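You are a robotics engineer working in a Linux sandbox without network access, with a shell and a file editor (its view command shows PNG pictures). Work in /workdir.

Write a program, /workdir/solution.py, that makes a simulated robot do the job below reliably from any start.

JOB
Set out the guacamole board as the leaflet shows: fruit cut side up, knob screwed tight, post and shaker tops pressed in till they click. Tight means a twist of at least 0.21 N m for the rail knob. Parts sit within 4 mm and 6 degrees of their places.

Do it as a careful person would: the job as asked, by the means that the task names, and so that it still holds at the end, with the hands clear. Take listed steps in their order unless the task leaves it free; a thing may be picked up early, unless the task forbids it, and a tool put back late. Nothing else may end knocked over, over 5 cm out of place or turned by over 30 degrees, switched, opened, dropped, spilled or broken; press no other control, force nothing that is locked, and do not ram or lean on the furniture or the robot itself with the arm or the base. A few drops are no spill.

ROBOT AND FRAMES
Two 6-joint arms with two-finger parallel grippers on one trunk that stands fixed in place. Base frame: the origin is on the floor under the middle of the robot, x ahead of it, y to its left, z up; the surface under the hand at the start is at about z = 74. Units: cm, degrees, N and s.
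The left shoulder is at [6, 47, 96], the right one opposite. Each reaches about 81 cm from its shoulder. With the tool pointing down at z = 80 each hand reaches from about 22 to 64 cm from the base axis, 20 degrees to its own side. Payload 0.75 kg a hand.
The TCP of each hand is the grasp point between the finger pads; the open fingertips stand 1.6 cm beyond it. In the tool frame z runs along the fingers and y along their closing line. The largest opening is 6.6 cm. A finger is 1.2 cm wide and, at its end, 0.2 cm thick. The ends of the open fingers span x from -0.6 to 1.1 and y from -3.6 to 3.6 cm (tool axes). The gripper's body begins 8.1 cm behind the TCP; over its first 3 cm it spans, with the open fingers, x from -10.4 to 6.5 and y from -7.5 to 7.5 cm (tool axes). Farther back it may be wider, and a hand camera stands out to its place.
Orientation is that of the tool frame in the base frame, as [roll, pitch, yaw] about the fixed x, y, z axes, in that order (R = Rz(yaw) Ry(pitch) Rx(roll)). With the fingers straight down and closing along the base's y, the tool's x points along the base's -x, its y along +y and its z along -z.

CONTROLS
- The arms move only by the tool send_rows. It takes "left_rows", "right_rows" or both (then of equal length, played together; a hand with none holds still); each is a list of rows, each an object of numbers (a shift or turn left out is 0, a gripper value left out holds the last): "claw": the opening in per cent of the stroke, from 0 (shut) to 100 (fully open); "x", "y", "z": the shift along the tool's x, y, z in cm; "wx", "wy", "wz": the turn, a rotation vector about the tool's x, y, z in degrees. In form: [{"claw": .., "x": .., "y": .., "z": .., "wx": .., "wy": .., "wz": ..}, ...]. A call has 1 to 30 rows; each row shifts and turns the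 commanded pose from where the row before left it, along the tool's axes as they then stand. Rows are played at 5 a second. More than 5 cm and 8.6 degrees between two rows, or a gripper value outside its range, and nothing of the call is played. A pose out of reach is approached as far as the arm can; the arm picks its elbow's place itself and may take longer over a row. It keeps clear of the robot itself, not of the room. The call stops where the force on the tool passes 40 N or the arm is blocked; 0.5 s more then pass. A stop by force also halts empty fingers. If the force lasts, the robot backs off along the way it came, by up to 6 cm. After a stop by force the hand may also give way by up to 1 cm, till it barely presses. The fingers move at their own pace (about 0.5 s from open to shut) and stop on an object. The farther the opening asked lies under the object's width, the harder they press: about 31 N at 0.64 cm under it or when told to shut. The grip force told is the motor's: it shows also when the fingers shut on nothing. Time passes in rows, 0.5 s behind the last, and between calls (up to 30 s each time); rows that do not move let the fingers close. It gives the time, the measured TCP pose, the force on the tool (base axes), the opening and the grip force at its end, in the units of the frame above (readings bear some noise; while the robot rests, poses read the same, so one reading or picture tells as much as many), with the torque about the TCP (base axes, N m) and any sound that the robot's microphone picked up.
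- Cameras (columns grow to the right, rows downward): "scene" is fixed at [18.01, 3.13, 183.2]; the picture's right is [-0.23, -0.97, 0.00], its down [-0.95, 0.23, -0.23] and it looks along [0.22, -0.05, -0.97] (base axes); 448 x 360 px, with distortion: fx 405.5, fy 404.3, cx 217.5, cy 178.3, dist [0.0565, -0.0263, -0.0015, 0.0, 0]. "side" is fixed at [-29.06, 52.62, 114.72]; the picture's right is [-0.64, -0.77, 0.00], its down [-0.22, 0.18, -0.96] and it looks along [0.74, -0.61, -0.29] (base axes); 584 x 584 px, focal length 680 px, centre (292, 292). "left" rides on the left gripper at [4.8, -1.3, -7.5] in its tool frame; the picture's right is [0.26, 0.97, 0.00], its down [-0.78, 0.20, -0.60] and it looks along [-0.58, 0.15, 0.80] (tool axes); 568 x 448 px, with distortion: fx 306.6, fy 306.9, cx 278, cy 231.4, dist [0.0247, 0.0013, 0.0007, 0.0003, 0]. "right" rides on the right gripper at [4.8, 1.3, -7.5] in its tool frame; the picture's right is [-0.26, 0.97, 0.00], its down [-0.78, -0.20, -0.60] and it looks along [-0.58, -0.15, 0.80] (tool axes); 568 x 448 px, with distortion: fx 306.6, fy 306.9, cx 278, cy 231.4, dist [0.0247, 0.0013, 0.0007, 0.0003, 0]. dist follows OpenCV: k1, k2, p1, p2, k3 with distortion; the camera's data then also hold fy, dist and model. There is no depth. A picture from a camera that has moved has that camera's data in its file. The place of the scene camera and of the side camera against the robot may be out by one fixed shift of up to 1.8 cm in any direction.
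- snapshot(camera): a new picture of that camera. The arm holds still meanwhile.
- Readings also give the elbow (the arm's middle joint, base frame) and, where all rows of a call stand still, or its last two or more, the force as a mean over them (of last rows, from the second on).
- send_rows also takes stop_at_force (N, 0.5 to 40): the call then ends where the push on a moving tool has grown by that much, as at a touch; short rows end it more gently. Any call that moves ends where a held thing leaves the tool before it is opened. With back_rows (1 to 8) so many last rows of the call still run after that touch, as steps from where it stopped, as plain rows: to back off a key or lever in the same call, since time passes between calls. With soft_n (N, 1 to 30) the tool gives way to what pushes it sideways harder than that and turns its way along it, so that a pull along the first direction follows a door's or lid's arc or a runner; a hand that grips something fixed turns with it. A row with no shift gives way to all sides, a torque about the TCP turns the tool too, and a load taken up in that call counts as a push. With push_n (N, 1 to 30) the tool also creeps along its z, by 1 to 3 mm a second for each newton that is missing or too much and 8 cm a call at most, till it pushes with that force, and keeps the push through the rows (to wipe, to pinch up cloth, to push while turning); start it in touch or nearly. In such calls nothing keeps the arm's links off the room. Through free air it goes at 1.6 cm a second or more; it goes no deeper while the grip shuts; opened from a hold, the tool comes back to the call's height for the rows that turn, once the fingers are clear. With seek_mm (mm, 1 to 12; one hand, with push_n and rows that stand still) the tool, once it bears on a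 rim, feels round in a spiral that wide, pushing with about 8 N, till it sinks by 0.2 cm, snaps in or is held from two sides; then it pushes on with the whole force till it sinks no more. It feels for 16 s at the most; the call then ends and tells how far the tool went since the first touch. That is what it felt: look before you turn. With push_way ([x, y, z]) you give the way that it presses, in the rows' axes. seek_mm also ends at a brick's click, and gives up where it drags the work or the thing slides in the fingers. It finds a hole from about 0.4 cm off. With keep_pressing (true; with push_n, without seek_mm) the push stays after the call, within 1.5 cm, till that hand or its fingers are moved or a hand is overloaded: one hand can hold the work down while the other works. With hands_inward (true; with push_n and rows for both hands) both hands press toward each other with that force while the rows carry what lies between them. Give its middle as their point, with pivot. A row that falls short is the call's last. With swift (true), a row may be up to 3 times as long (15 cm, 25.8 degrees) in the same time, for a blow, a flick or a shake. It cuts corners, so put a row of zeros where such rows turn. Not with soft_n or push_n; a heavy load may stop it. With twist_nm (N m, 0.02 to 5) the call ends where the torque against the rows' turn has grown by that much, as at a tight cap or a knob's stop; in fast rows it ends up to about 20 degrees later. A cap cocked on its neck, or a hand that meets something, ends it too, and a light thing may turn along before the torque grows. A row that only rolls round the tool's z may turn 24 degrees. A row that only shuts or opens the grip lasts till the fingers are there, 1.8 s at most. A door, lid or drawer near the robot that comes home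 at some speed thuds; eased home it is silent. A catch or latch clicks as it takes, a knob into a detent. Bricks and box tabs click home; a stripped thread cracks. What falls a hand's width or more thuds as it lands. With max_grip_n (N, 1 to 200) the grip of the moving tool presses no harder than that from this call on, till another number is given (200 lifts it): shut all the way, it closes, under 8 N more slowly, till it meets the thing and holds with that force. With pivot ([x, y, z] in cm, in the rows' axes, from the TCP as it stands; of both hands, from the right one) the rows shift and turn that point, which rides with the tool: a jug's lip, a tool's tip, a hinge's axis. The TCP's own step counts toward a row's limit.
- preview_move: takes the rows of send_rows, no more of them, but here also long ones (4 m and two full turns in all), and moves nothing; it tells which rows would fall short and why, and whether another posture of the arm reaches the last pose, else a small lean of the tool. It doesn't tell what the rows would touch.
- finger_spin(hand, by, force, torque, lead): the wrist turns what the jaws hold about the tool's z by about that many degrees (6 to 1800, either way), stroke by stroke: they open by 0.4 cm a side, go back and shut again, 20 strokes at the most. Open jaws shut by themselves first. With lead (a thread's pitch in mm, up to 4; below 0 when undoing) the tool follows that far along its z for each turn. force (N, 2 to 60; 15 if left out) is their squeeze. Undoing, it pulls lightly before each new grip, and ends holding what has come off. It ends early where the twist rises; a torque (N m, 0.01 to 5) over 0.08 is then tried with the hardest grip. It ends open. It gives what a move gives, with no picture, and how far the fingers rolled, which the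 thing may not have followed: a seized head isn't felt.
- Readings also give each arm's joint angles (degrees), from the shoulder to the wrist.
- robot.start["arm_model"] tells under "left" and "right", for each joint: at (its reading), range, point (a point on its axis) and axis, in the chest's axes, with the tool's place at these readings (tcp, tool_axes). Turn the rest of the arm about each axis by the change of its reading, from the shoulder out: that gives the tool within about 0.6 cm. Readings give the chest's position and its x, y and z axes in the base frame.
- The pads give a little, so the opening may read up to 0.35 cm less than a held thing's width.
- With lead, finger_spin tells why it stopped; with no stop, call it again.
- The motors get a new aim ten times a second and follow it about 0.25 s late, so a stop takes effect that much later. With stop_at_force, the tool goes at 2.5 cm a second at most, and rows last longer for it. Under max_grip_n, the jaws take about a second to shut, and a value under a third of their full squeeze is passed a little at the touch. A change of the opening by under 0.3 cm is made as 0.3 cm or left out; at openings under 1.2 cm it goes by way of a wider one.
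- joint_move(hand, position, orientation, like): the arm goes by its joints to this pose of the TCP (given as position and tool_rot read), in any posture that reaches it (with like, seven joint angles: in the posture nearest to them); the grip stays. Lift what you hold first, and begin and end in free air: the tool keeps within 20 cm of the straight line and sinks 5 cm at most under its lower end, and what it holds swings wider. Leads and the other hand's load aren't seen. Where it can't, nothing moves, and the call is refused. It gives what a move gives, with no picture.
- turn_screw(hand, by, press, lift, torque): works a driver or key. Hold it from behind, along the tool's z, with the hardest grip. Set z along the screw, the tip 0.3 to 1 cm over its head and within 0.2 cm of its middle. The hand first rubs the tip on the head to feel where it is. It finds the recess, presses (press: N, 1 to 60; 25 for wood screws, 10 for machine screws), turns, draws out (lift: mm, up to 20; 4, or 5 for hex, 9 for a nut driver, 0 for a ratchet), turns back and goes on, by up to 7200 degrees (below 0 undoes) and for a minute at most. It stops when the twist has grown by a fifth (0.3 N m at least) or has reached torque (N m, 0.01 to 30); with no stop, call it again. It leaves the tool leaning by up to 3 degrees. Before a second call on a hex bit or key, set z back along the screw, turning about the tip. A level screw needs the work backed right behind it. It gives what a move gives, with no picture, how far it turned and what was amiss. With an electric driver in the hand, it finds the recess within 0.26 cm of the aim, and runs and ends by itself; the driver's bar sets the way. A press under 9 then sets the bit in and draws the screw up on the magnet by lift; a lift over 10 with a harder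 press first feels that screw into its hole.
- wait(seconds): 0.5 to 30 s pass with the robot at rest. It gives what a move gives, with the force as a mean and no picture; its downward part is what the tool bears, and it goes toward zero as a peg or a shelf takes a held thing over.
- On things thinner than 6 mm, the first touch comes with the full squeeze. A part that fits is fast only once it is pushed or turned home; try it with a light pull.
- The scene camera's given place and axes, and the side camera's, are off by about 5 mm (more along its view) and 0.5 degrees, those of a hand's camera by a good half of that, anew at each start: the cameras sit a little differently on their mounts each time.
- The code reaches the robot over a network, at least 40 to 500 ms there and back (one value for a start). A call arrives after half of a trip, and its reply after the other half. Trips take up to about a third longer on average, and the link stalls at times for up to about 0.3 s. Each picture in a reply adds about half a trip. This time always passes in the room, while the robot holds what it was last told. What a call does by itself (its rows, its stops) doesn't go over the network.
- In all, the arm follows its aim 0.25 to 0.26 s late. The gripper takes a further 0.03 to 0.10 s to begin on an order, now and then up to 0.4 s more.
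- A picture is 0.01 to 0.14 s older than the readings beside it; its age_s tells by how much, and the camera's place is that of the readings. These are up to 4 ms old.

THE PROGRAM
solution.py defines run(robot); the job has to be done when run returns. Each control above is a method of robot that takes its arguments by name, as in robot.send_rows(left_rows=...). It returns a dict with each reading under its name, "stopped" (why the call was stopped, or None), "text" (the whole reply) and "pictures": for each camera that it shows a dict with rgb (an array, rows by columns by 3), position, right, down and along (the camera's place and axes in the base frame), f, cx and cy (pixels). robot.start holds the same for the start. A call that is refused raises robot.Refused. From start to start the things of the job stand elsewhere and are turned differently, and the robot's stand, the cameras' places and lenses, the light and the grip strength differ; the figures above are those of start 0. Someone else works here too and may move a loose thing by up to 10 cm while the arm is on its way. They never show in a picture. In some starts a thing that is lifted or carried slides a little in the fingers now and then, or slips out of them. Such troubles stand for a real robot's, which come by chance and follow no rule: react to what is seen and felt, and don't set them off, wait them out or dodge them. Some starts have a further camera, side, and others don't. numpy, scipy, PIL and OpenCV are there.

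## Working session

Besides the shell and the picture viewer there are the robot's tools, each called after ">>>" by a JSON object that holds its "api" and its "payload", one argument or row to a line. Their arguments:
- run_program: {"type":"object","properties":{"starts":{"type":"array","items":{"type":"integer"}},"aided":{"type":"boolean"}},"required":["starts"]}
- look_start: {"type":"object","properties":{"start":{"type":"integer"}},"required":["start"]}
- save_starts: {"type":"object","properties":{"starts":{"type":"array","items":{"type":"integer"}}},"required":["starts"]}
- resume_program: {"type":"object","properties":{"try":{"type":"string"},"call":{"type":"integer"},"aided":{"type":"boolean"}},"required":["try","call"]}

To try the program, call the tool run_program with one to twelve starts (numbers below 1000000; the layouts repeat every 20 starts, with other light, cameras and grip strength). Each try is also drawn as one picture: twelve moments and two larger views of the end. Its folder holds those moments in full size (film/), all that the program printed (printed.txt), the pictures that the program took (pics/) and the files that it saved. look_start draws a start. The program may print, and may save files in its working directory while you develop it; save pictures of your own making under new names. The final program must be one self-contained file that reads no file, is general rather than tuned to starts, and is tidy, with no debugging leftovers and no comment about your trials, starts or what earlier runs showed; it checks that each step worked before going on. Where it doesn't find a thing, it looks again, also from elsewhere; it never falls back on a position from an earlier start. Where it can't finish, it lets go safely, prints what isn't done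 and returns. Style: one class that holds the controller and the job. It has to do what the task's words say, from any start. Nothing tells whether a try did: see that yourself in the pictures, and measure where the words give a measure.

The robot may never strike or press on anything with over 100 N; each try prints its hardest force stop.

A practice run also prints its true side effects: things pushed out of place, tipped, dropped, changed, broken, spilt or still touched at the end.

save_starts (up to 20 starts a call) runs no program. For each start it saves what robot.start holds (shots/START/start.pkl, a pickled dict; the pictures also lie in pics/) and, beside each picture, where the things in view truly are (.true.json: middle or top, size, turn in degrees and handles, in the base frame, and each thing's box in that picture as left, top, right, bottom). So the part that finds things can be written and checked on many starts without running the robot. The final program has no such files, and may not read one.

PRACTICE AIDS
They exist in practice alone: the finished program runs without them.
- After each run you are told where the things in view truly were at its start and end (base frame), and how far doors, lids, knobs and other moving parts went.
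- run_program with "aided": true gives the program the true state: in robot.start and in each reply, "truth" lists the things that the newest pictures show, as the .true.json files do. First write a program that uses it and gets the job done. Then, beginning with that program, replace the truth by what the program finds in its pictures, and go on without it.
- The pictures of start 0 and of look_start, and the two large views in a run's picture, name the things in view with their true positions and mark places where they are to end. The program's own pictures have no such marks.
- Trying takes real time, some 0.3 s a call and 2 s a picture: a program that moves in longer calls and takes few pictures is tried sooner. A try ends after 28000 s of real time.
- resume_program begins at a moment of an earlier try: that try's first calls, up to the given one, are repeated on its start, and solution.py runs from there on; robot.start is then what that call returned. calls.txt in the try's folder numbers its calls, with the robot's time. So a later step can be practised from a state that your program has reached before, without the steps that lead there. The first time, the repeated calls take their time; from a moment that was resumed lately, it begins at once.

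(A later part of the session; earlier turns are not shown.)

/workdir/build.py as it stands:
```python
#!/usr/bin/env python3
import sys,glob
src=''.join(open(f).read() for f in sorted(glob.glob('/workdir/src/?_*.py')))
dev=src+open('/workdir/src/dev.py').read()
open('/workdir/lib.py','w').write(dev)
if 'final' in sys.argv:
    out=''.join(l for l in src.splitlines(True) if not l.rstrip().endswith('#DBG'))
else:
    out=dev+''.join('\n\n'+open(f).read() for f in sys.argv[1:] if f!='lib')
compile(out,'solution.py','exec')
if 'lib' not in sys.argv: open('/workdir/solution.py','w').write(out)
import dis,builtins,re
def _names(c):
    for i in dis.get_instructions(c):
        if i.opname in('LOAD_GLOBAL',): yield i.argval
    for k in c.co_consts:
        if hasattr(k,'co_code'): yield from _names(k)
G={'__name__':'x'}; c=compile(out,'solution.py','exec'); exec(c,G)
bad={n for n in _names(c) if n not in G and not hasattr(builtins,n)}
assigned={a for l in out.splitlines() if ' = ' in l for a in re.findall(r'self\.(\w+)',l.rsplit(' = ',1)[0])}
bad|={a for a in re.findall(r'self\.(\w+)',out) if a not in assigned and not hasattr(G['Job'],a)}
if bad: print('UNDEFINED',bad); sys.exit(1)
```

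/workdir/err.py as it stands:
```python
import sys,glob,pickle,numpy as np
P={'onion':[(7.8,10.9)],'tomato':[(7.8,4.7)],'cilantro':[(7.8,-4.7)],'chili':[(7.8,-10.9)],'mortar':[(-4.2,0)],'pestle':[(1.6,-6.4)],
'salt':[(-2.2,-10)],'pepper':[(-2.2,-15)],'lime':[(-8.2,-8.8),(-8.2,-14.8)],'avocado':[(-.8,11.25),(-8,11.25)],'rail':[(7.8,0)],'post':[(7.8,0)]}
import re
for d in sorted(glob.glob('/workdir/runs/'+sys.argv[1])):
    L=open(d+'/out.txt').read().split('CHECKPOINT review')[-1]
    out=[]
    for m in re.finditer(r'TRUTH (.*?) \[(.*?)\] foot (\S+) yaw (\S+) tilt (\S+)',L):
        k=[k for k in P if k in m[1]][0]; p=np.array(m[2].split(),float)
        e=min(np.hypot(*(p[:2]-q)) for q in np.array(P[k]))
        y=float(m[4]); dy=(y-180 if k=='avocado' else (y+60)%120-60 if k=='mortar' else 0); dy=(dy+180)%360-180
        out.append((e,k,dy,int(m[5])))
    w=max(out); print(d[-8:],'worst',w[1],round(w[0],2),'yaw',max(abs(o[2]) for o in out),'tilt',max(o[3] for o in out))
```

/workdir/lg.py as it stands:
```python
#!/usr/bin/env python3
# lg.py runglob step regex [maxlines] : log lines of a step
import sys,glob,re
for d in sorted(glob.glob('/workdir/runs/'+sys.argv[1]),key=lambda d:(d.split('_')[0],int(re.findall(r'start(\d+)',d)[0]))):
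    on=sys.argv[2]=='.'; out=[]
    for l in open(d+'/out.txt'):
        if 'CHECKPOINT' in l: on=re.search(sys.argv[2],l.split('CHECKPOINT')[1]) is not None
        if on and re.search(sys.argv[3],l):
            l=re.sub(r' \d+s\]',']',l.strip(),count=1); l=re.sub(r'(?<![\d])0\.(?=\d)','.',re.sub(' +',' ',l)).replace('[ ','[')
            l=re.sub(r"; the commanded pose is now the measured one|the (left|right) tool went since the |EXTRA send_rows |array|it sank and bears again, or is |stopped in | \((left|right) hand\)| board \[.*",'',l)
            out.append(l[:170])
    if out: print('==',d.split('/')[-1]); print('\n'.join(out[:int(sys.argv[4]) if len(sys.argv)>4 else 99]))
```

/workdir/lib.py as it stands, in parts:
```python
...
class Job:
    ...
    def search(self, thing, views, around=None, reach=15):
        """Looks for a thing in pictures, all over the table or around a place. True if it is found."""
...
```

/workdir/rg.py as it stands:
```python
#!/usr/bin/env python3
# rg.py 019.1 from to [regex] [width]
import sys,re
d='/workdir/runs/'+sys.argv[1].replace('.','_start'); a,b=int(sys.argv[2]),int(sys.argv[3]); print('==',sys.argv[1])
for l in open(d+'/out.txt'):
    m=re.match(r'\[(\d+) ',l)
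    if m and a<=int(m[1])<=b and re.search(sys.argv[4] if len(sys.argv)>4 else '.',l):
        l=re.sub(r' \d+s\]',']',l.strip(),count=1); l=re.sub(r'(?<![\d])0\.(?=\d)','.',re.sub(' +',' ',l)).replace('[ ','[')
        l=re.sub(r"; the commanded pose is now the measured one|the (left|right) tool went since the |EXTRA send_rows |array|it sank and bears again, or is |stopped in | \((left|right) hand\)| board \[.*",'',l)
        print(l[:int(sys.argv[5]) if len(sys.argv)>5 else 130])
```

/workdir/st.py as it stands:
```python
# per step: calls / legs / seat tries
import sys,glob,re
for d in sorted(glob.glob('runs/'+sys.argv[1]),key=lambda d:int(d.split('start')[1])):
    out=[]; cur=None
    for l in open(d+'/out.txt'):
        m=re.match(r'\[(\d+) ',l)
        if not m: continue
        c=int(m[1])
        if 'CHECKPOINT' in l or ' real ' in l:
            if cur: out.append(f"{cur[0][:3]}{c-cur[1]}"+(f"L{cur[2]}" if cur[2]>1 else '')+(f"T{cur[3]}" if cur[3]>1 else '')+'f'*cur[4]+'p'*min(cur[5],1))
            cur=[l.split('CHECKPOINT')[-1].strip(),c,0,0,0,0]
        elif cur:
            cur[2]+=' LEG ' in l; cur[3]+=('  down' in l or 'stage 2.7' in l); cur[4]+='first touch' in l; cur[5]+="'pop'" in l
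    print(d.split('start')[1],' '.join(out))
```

```bash
cd /workdir; python st.py '029*'; python err.py '029*5' ; python err.py '029*3[137]?'; grep -n 'STOPPED' runs/029_start{326,205}/out.txt | grep -v torque | cut -c1-220; ./lg.py '029*326' avocado 'LEG|TROUBLE|no room|grip|STOPPED|SET|travel|closed|plan|TRUTH' 80 | cut -c1-170
```

```text
205 pos40L2f rai24 kno21f scr132p oni22p pos10 tom21p pos10 cil34L2 chi27p pos10 mor24 pes23 sal18 pep17 sha22 sha22 lim23 lim19 avo44L2T2 avo30 rev18
316 pos45L2f rai23 kno22 scr132p oni23p pos9 tom24p pos9 cil37L2 chi24p pos10 mor40T2ff pes23 sal20 pep18 sha22 sha24 lim20 lim20 avo32 avo24 rev18
325 pos38L2f rai26 kno23 scr132p oni24p pos9 tom92L3T5p pos9 cil42L2p pos9 chi25p pos9 mor32f pes20 sal21 pep20 sha20 sha36L2 lim21 lim24 avo22 avo20 rev18
326 pos45L2f rai30 kno65T4ffp scr187p oni116L3T5p pos15 tom34T2 cil44L2p pos12 chi25p pos12 mor31 pes26f sal24 pep23f sha27 sha25 lim23 lim19 avo25 avo58L2T2
328 pos38L2f rai30fp kno25p scr122p oni35T2p pos9 tom24p pos11 cil40L2 chi22p pos9 mor38T2ff pes18 sal17 pep20 sha25 sha21 lim20 lim20 avo20 avo21 rev18
330 pos40L2f rai22 kno18p scr112p oni29p pos10 tom51T4p pos10 cil32T2p pos9 chi25p pos10 mor31f pes24f sal23 pep23 sha22 sha20 lim21 lim22 avo63L2T3 avo57L2T2 rev18
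334 pos36L2f rai24 kno22p scr149p oni31p pos9 tom22p pos9 cil35L2 chi25 pos10 mor24f pes24f sal23 pep23 sha22 sha24 lim19 lim20 avo58L2T2 avo24 rev18
337 pos37L2 rai21 kno20 scr117p oni30p pos13 tom30T2p pos9 cil25p pos9 chi27p pos8 mor30 pes19 sal20 pep21 sha22 sha23 lim19 lim19 avo19 avo20 rev18
339 pos47L2 rai26fp kno19fp scr164p oni27p pos9 tom25p pos14 cil45L2 chi21p pos11 mor29f pes39L2 sal17 pep18 sha23f sha23 lim19 lim20 avo43T2p pos10 avo22 rev18
365 pos36L2 rai36L2 kno22fp scr132p oni24p pos9 tom27p pos10 cil38L2p pos10 chi24p pos10 mor24f pes21 sal23 pep19 sha22 sha24f lim18 lim24 avo28 avo25 rev18
375 pos40L2f rai24f kno20p scr147p oni25p pos10 tom32T2p pos11 cil48L2T2p pos9 chi26 pos9 mor26 pes19 sal24f pep20 sha20 sha22f lim20 lim20 avo48L2T2 avo23 rev23
376 pos41L2f rai21 kno24fp scr132p oni28p pos9 tom28p pos12 cil36L2 chi21p pos10 mor28 pes23f sal22 pep19 sha25 sha20 lim23 lim22 avo23 avo20 rev18
start205 worst avocado 0.17 yaw 2.0 tilt 0
start325 worst lime 0.26 yaw 2.0 tilt 0
start365 worst lime 0.17 yaw 1.0 tilt 0
start375 worst avocado 0.24 yaw 2.0 tilt 0
start316 worst avocado 0.25 yaw 1.0 tilt 1
start330 worst lime 0.3 yaw 2.0 tilt 2
start334 worst lime 0.21 yaw 2.0 tilt 1
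start337 worst avocado 0.21 yaw 0.0 tilt 0
start339 worst mortar 0.15 yaw 1.0 tilt 2
start375 worst avocado 0.24 yaw 2.0 tilt 0
start376 worst avocado 0.33 yaw 1.0 tilt 0
runs/029_start326/out.txt:134:[73 127s] STOPPED None
runs/029_start326/out.txt:136:[75 129s] STOPPED None
runs/029_start326/out.txt:246:[139 222s] STOPPED None
runs/029_start326/out.txt:249:[142 226s] STOPPED None
runs/029_start326/out.txt:1426:[897 1361s] STOPPED stopped in row 6 (left hand): the held thing left the tool; the commanded pose is now the measured one
runs/029_start205/out.txt:1079:[612 1096s] STOPPED stopped in row 1 (left hand): the held thing left the tool; the commanded pose is now the measured one
== 029_start326
[818] travel right [12. -22. 98.] clear 83.00 rows 1 12 0 leeway 17.25
[820] TRUTH halved avocado [-8.58 36.2 -.45] foot -1.85 yaw 182.00 tilt 0
[820] plan avocado 8.90 2
[820] LEG avocado left True lean 20.00 [.57 3.33]
[820] travel left [44.57 30.58 82.12] clear 80.70 rows 0 11 0 leeway 24.68
[827] closed 5.15 8.80 [.06 -.1 .25 2.23 -.98 -.22]
[827] travel left [52.28 5.76 79.93] clear 81.24 rows 3 10 1 leeway 11.26
[829] grip .64 .88 [-.11 .01 .42 1.35 -.96 1.51]
[831] grip .66 .87 [.04 .02 -.05 -.69 .45 .5 ]
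[839] grip .69 .87 [.23 -.07 -.23 .56 -.91 -1.02]
[839] TRUTH halved avocado [-1.08 11.11 .45] foot -.95 yaw 180.00 tilt 1
[842] SET avocado True True [-.07 .07 .05 -0. 0. .67]
[842] TRUTH halved avocado [-1.08 11.11 .35] foot -1.15 yaw 180.00 tilt 2
[843] travel left [12. 22. 98.] clear 81.47 rows 0 12 0 leeway 14.39
[845] TRUTH halved avocado [-18.33 35.2 -.45] foot -1.85 yaw 1.00 tilt 0
[845] plan avocado 8.05 2
[845] LEG avocado left True lean 5.00 [.53 2.53]
[845] travel left [34.86 31.5 81.87] clear 80.17 rows 0 19 0 leeway 21.22
[851] closed 5.26 3.50 [.2 .22 .08 -.28 -.06 .04]
[851] travel left [45.12 5.7 80.05] clear 81.29 rows 3 25 1 leeway 17.67
[853] grip .79 .88 [-.13 .01 .35 .26 -1.66 1.86]
[860] grip .75 .87 [-.38 .04 -.12 -1.07 -10.95 -.11]
[860] TRUTH halved avocado [-8.09 10.79 .45] foot -1.45 yaw 180.00 tilt 7
[862] grip .74 .87 [-.09 -.02 .06 .54 -1.56 .19]
[864] grip .75 .87 [.01 .01 -.1 -.18 -1.6 .04]
[871] grip .72 .86 [-.24 0. -.26 -.15 -8.93 -.07]
[871] TRUTH halved avocado [-8.09 10.88 .45] foot -1.45 yaw 181.00 tilt 6
[873] grip .74 .86 [-0. -.01 -.01 .17 -.03 .08]
[873] no room .18 -20.65
[873] TROUBLE the avocado has turned too far in the fingers
[874] travel left [34.69 31.46 79.18] clear 81.69 rows 0 27 2 leeway -19.07
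[876] grip .73 .86 [.01 .02 .02 -.38 .03 -.21]
[881] travel left [35.13 5.21 92.35] clear 80.64 rows 0 18 0 leeway 24.36
[883] travel left [43.07 13.3 90.35] clear 79.41 rows 0 7 0 leeway 35.69
[885] travel left [31.15 36.24 84.74] clear 80.60 rows 0 7 0 leeway 19.82
[887] travel left [29.94 24.79 84.74] clear 80.67 rows 0 17 0 leeway 20.65
[889] TRUTH halved avocado [-18.63 34.9 -.45] foot -1.85 yaw 5.00 tilt 0
[889] plan avocado 8.25 2
[889] LEG avocado left True lean -10.00 [.12 3.13]
[889] travel left [34.21 30.56 82.04] clear 80.57 rows 0 17 0 leeway 25.60
[896] closed 5.24 3.20 [-.17 .16 -.04 -.12 .05 -3.15]
[896] travel left [45.09 6.28 80.08] clear 81.06 rows 3 24 1 leeway 21.23
[897] STOPPED row 6: the held thing left the tool
[898] TROUBLE the arm was stopped on its way
[900] travel left [35.11 5.21 92.35] clear 78.28 rows 0 7 0 leeway 35.07
self.travel(arm, above)
File "solution.py", line 1417, in travel
self.travel(arm, pose, STROKE)
File "solution.py", line 1416, in travel
```

```bash
cd /workdir && cat > err2.py <<'EOF'
import sys,glob,re,numpy as np,collections
np.set_printoptions(suppress=True,precision=2,linewidth=200)
P={'onion':[(7.8,10.9)],'tomato':[(7.8,4.7)],'cilantro':[(7.8,-4.7)],'chili':[(7.8,-10.9)],'mortar':[(-4.2,0)],'pestle':[(1.6,-6.4)],
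'lime':[(-8.2,-8.8),(-8.2,-14.8)],'avocado':[(-.8,11.25),(-8,11.25)]}
E=collections.defaultdict(list)
for d in sorted(glob.glob('/workdir/runs/02[029]*')):
    L=open(d+'/out.txt').read()
    for m in re.finditer(r'REVIEW .*? True \[(.*?)\]\n.*?TRUTH (.*?) \[(.*?)\] foot (\S+) yaw (\S+) tilt (\S+)',L):
        k=[k for k in P if k in m[2]]
        if not k: continue
        p=np.array(m[3].split(),float)[:2]; q=min(P[k[0]],key=lambda q:np.hypot(*(p-q)))
        E[k[0],q].append(np.r_[p-q,np.array(m[1].split(),float)[:2]])
for k,e in E.items():
    e=np.array(e); print(k,len(e),'true mean',e[:,:2].mean(0),'sd',e[:,:2].std(0),'max',np.hypot(*e[:,:2].T).max().round(2),'| seen-true mean',(e[:,2:]-e[:,:2]).mean(0),'sd',(e[:,2:]-e[:,:2]).std(0))
EOF
python err2.py; ./rg.py 029.205 603 625 '' 150 | grep -v 'innov\|view' | head -50;  ./rg.py 029.326 851 875 '' 150 | head -60
```

```text
('avocado', (-8, 11.25)) 40 true mean [-0.01  0.02] sd [0.13 0.08] max 0.23 | seen-true mean [-0.03  0.1 ] sd [0.06 0.04]
('avocado', (-0.8, 11.25)) 37 true mean [0.01 0.02] sd [0.12 0.12] max 0.34 | seen-true mean [0.02 0.12] sd [0.05 0.05]
('lime', (-8.2, -14.8)) 40 true mean [-0.05  0.07] sd [0.11 0.11] max 0.3 | seen-true mean [0.02 0.01] sd [0.06 0.06]
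('lime', (-8.2, -8.8)) 40 true mean [-0.04  0.01] sd [0.09 0.09] max 0.22 | seen-true mean [ 0.02 -0.02] sd [0.04 0.04]
('pestle', (1.6, -6.4)) 40 true mean [-0.03 -0.03] sd [0.05 0.06] max 0.16 | seen-true mean [0.01 0.01] sd [0.05 0.05]
('mortar', (-4.2, 0)) 38 true mean [-0.01  0.03] sd [0.05 0.07] max 0.18 | seen-true mean [0.01 0.  ] sd [0.03 0.04]
('chili', (7.8, -10.9)) 37 true mean [-0.02 -0.01] sd [0.09 0.06] max 0.35 | seen-true mean [0.01 0.02] sd [0.08 0.08]
('cilantro', (7.8, -4.7)) 37 true mean [ 0.   -0.03] sd [0.06 0.05] max 0.24 | seen-true mean [ 0. -0.] sd [0.05 0.06]
('tomato', (7.8, 4.7)) 37 true mean [-0.03  0.  ] sd [0.07 0.06] max 0.16 | seen-true mean [ 0.   -0.02] sd [0.04 0.06]
('onion', (7.8, 10.9)) 36 true mean [-0.02 -0.02] sd [0.12 0.05] max 0.27 | seen-true mean [-0.04 -0.02] sd [0.12 0.06]
== 029.205
[605] refind avocado [.68 .64 .59 .59] [0. .05 -.11 0. 0. -.31] like .58
[605] pick miss [.05 -.21 .04 -.11 -.23 -.27]
[607] closed 5.22 3.50 [-.05 .13 -.04 -.01 -.05 -.23]
[607] travel left [41.73 1.56 80.16] clear 80.99 rows 3 11 1 leeway 15.10
[607] tilt on the way .00
[609] grip .77 .88 [-.56 .1 .52 -1.55 -3.67 1.82]
[609] line up [.18 .11 .17 3.72 2.45 2.39]
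[611] grip .69 .90 [.03 -.07 .73 -3.4 -2.99 -3.54]
[611] line up [.02 -.29 .62 .13 7.1 -3.05]
[612] {'row 1': 'the held thing left the tool'} ([.04, .12, -.03], [.7, .6, 2.3])
[612] STOPPED row 1: the held thing left the tool
[613] TROUBLE the arm was stopped over the place
[615] travel left [31.77 2.43 92.35] clear 80.79 rows 0 10 0 leeway 6.90
[617] travel left [40.46 9.67 90.35] clear 79.41 rows 0 7 0 leeway 34.97
[619] travel left [36.9 12.01 96.06] clear 79.15 rows 0 3 0 leeway 42.39
[621] travel left [32.73 -1.39 96.06] clear 79.28 rows 0 12 0 leeway 12.62
[623] travel left [47.8 12.53 96.06] clear 79.35 rows 0 19 0 leeway 12.95
[625] travel left [12. 22. 98.] clear 79.41 rows 0 12 0 leeway 20.25
== 029.326
[851] closed 5.26 3.50 [.2 .22 .08 -.28 -.06 .04]
[851] travel left [45.12 5.7 80.05] clear 81.29 rows 3 25 1 leeway 17.67
[851] tilt on the way .00
[853] grip .79 .88 [-.13 .01 .35 .26 -1.66 1.86]
[853] view left False q .74 seen .14 sup 39.20 False
[853] line up [.25 .62 -.5 1.83 .29 1.94]
[854] settle [-.06 -.34] 1.19
[855] settle [.09 .11] 1.79
[856] settle [.07 -.15] 1.62
[857] settle [.04 .06] 2.06
[858] entered [.12 -.02 .16 .95 .51 -.36]
[859] down [.09 -.01 .08 1.04 .82 -.28]
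[860] grip .75 .87 [-.38 .04 -.12 -1.07 -10.95 -.11]
[860] innov [-0. 0. -.05 .04 .06 .08]
[860] view left True q .83 seen .08 sup 27.24 False
[860] seen [.08 -.53 .21 -9.83 -.86 .08]
[860] TRUTH halved avocado [-8.09 10.79 .45] foot -1.45 yaw 180.00 tilt 7
[862] grip .74 .87 [-.09 -.02 .06 .54 -1.56 .19]
[862] innov [-.04 .04 -.05 -.1 -.1 .07]
[862] view left True q .78 seen .14 sup 38.46 False
[862] line up [-.34 .87 -.2 11.62 .48 .18]
[864] grip .75 .87 [.01 .01 -.1 -.18 -1.6 .04]
[864] innov [-.03 .02 -.06 .11 .03 .08]
[864] view left True q .82 seen .04 sup 20.50 False
[864] line up [.04 .28 -.14 1.62 .43 .17]
[864] settle [.21 -.21] 1.15
[865] settle [.01 .2 ] 2.28
[866] settle [.1 .1] 2.49
[867] settle [.17 -.05] 2.69
[868] settle [.01 .06] 3.43
[869] entered [.09 -.08 .1 -.63 .94 .23]
[870] down [.1 -.06 .04 -.54 1.04 .21]
[871] grip .72 .86 [-.24 0. -.26 -.15 -8.93 -.07]
[871] view left False q .80 seen .02 sup 12.83 False
[871] seen [.08 -.53 .24 -9.43 .21 .49]
[871] TRUTH halved avocado [-8.09 10.88 .45] foot -1.45 yaw 181.00 tilt 6
[873] grip .74 .86 [-0. -.01 -.01 .17 -.03 .08]
[873] view left False q .58 seen .10 sup 33.58 False
[873] line up [-.46 .8 -1.01 10.34 .4 -.41]
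[873] no room .18 -20.65
[873] TROUBLE the avocado has turned too far in the fingers
[874] travel left [34.69 31.46 79.18] clear 81.69 rows 0 27 2 leeway -19.07
[874] tilt on the way 10.43
```

```bash
cd /workdir; cat > fr.py <<'EOF'
import sys,glob,re,numpy as np
for d in sorted(glob.glob('/workdir/runs/'+sys.argv[1])):
    s='';on=False
    for l in open(d+'/out.txt'):
        if m:=re.search(r'LEG (\w+).* lean (\S+)',l):
            on=m[1] in ('avocado','lime')
            if on: s+=f' |{m[1][0]}{float(m[2]):.0f}'
        if not on: continue
        if m:=re.search(r'closed (\S+) (\S+)',l): s+=f' F{float(m[2]):.1f}:'
        if m:=re.search(r' grip \S+ \S+ \[(.*?)\]',l): s+=f' {float(m[1].split()[2]):.1f}'
        if 'TROUBLE' in l: s+=' !'+l.split()[-3][:4]+l.split()[-1][:3]
    print(d[-3:],s.replace('0.','.').replace('-.0','0').replace(' .0',' 0'))
EOF
python fr.py '029*'; python fr.py '022*'
```

```text
205  |l5 F2.9: .1 0 0 |l-5 F4.6: 0 -.3 |a20 F3.0: .2 -.2 |a20 F3.3: -.1 .1 |a5 F3.5: .5 .7 !overpla
316  |l5 F1.5: .1 0 -.1 |l-5 F2.6: -.1 -.3 |a10 F2.6: .3 0 0 0 |a5 F4.1: .3 0 0 -.1
325  |l5 F4.5: .1 0 -.1 |l-5 F4.4: 0 0 -.3 |a20 F2.6: .1 0 .1 |a5 F4.2: .3 0
326  |l10 F4.9: .1 0 |l-5 F5.0: .1 -.1 |a20 F8.8: .4 -.1 -.2 |a5 F3.5: .3 -.1 .1 -.1 -.3 0 !infin 0 |a-10 F3.2: !onway
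328  |l5 F5.5: .1 0 |l-5 F2.9: -.1 0 -.2 |a15 F3.2: .2 -.3 |a0 F2.7: .3 0 0
330  |l10 F4.3: .1 -.1 |l-5 F3.2: 0 -.2 |a-25 F7.8: .3 -.1 0 0 -.3 -.1 !infin 0 0 |a20 F3.2: .2 -.3 |a10 F4.3: .3 0 -.3 0 !infin 0 |a-10 F3.0: .1 .1 -.1 -.1
334  |l5 F3.8: 0 -.2 |l-5 F3.1: -.1 0 -.3 |a25 F2.8: .1 .4 0 !infin 0 0 |a-30 F2.7: .4 -.1 |a5 F3.2: .3 0 0
337  |l5 F4.3: .1 -.2 |l0 F3.5: 0 -.1 |a5 F3.1: .1 -.1 |a0 F3.9: .3 0 0
339  |l10 F4.6: .1 -.3 |l5 F3.3: .1 -.3 |a-35 F2.6: .2 0 -.1 0 -.3 0 0 0 |a10 F2.9: .2 -.1
365  |l10 F3.2: .2 0 |l-5 F4.7: 0 0 |a-35 F3.9: .1 .2 -.2 .2 -.2 |a5 F3.5: .3 0 -.1
375  |l5 F4.3: .1 0 |l-5 F4.5: 0 0 -.1 |a-20 F4.0: .3 0 |a20 F3.1: .5 0 0 |a5 F3.4: .3 0 0
376  |l10 F3.9: .1 -.1 |l-5 F3.8: 0 0 -.1 |a15 F3.0: .1 -.1 |a5 F3.4: .3 -.1
141  |l10 F4.0: .1 0 |l-5 F4.3: -.1 -.1 0 0 |a0 F2.9: .1 -.3 |a0 F3.0: .3 0 0
143  |l5 F4.2: .1 -.1 |l-5 F5.1: -.2 0 -.3 |a5 F4.4: .4 0 |a0 F4.1: .3 0 0
144  |l5 F4.3: .1 -.2 |l-5 F4.1: 0 0 -.3 |a5 F3.9: .3 0 0 0 -.1 0 !infin 0 |a-20 F4.1: .2 0 -.6 |a0 F2.7: .3 0 -.6
145  |l10 F2.7: .1 -.2 |l-5 F3.7: 0 -.3 |a20 F3.1: .2 0 .1 |a0 F3.8: .3 0 -.1
146  |l15 F4.5: .1 -.2 |l-5 F2.8: -.1 0 -.3 |a20 F2.4: .1 0 |a5 F3.9: .3 0 0
150  |l5 F2.2: .1 -.1 |l-5 F4.4: -.3 0 |a-30 F3.2: .3 -.3 |a5 F2.6: .3 0 -.4 -.1 !infin 0 |a-10 F2.7: .1 0 -.2
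151  |l5 F2.8: 0 -.2 |l-5 F4.5: 0 0 -.2 |a20 F2.1: .2 .3 !infin 0 |a-20 F1.2: .3 0 |a5 F3.6: .1 -.2
152  |l5 F7.1: .1 -.1 |l-5 F2.5: -.1 -.2 |a-5 F3.1: .2 0 -.1 |a-5 F2.7: .2 0 0
154  |l10 F4.1: .1 0 |l-5 F3.8: -.1 0 -.1 |a30 F3.5: .3 .3 -.1 !infin 0 |a-35 F2.8: .2 0 |a5 F5.8: .4 0
155  |l10 F3.1: .2 -.1 |l-5 F5.1: 0 -.2 |a-15 F2.1: .1 0 -.2 0 0 |a15 F8.6: -.1 0 .1 |a5 F11.3: .4 0 0
157  |l5 F2.4: .1 -.1 |l0 F2.9: .1 -.3 |a5 F2.5: -.1 -.2 |a0 F2.1: .3 0 -.2
158  |l5 F4.0: .1 -.1 |l-5 F4.4: 0 0 -.1 |a20 F3.1: .3 0 |a10 F3.3: .2 0
```

```bash
cd /workdir && ./build.py final && awk 'length>120' solution.py; grep -cE 'DBG|note\(' solution.py; cp -r src src_030; rm -rf runs/00*/pics runs/01[0-8]*/pics
```

```text
0
```

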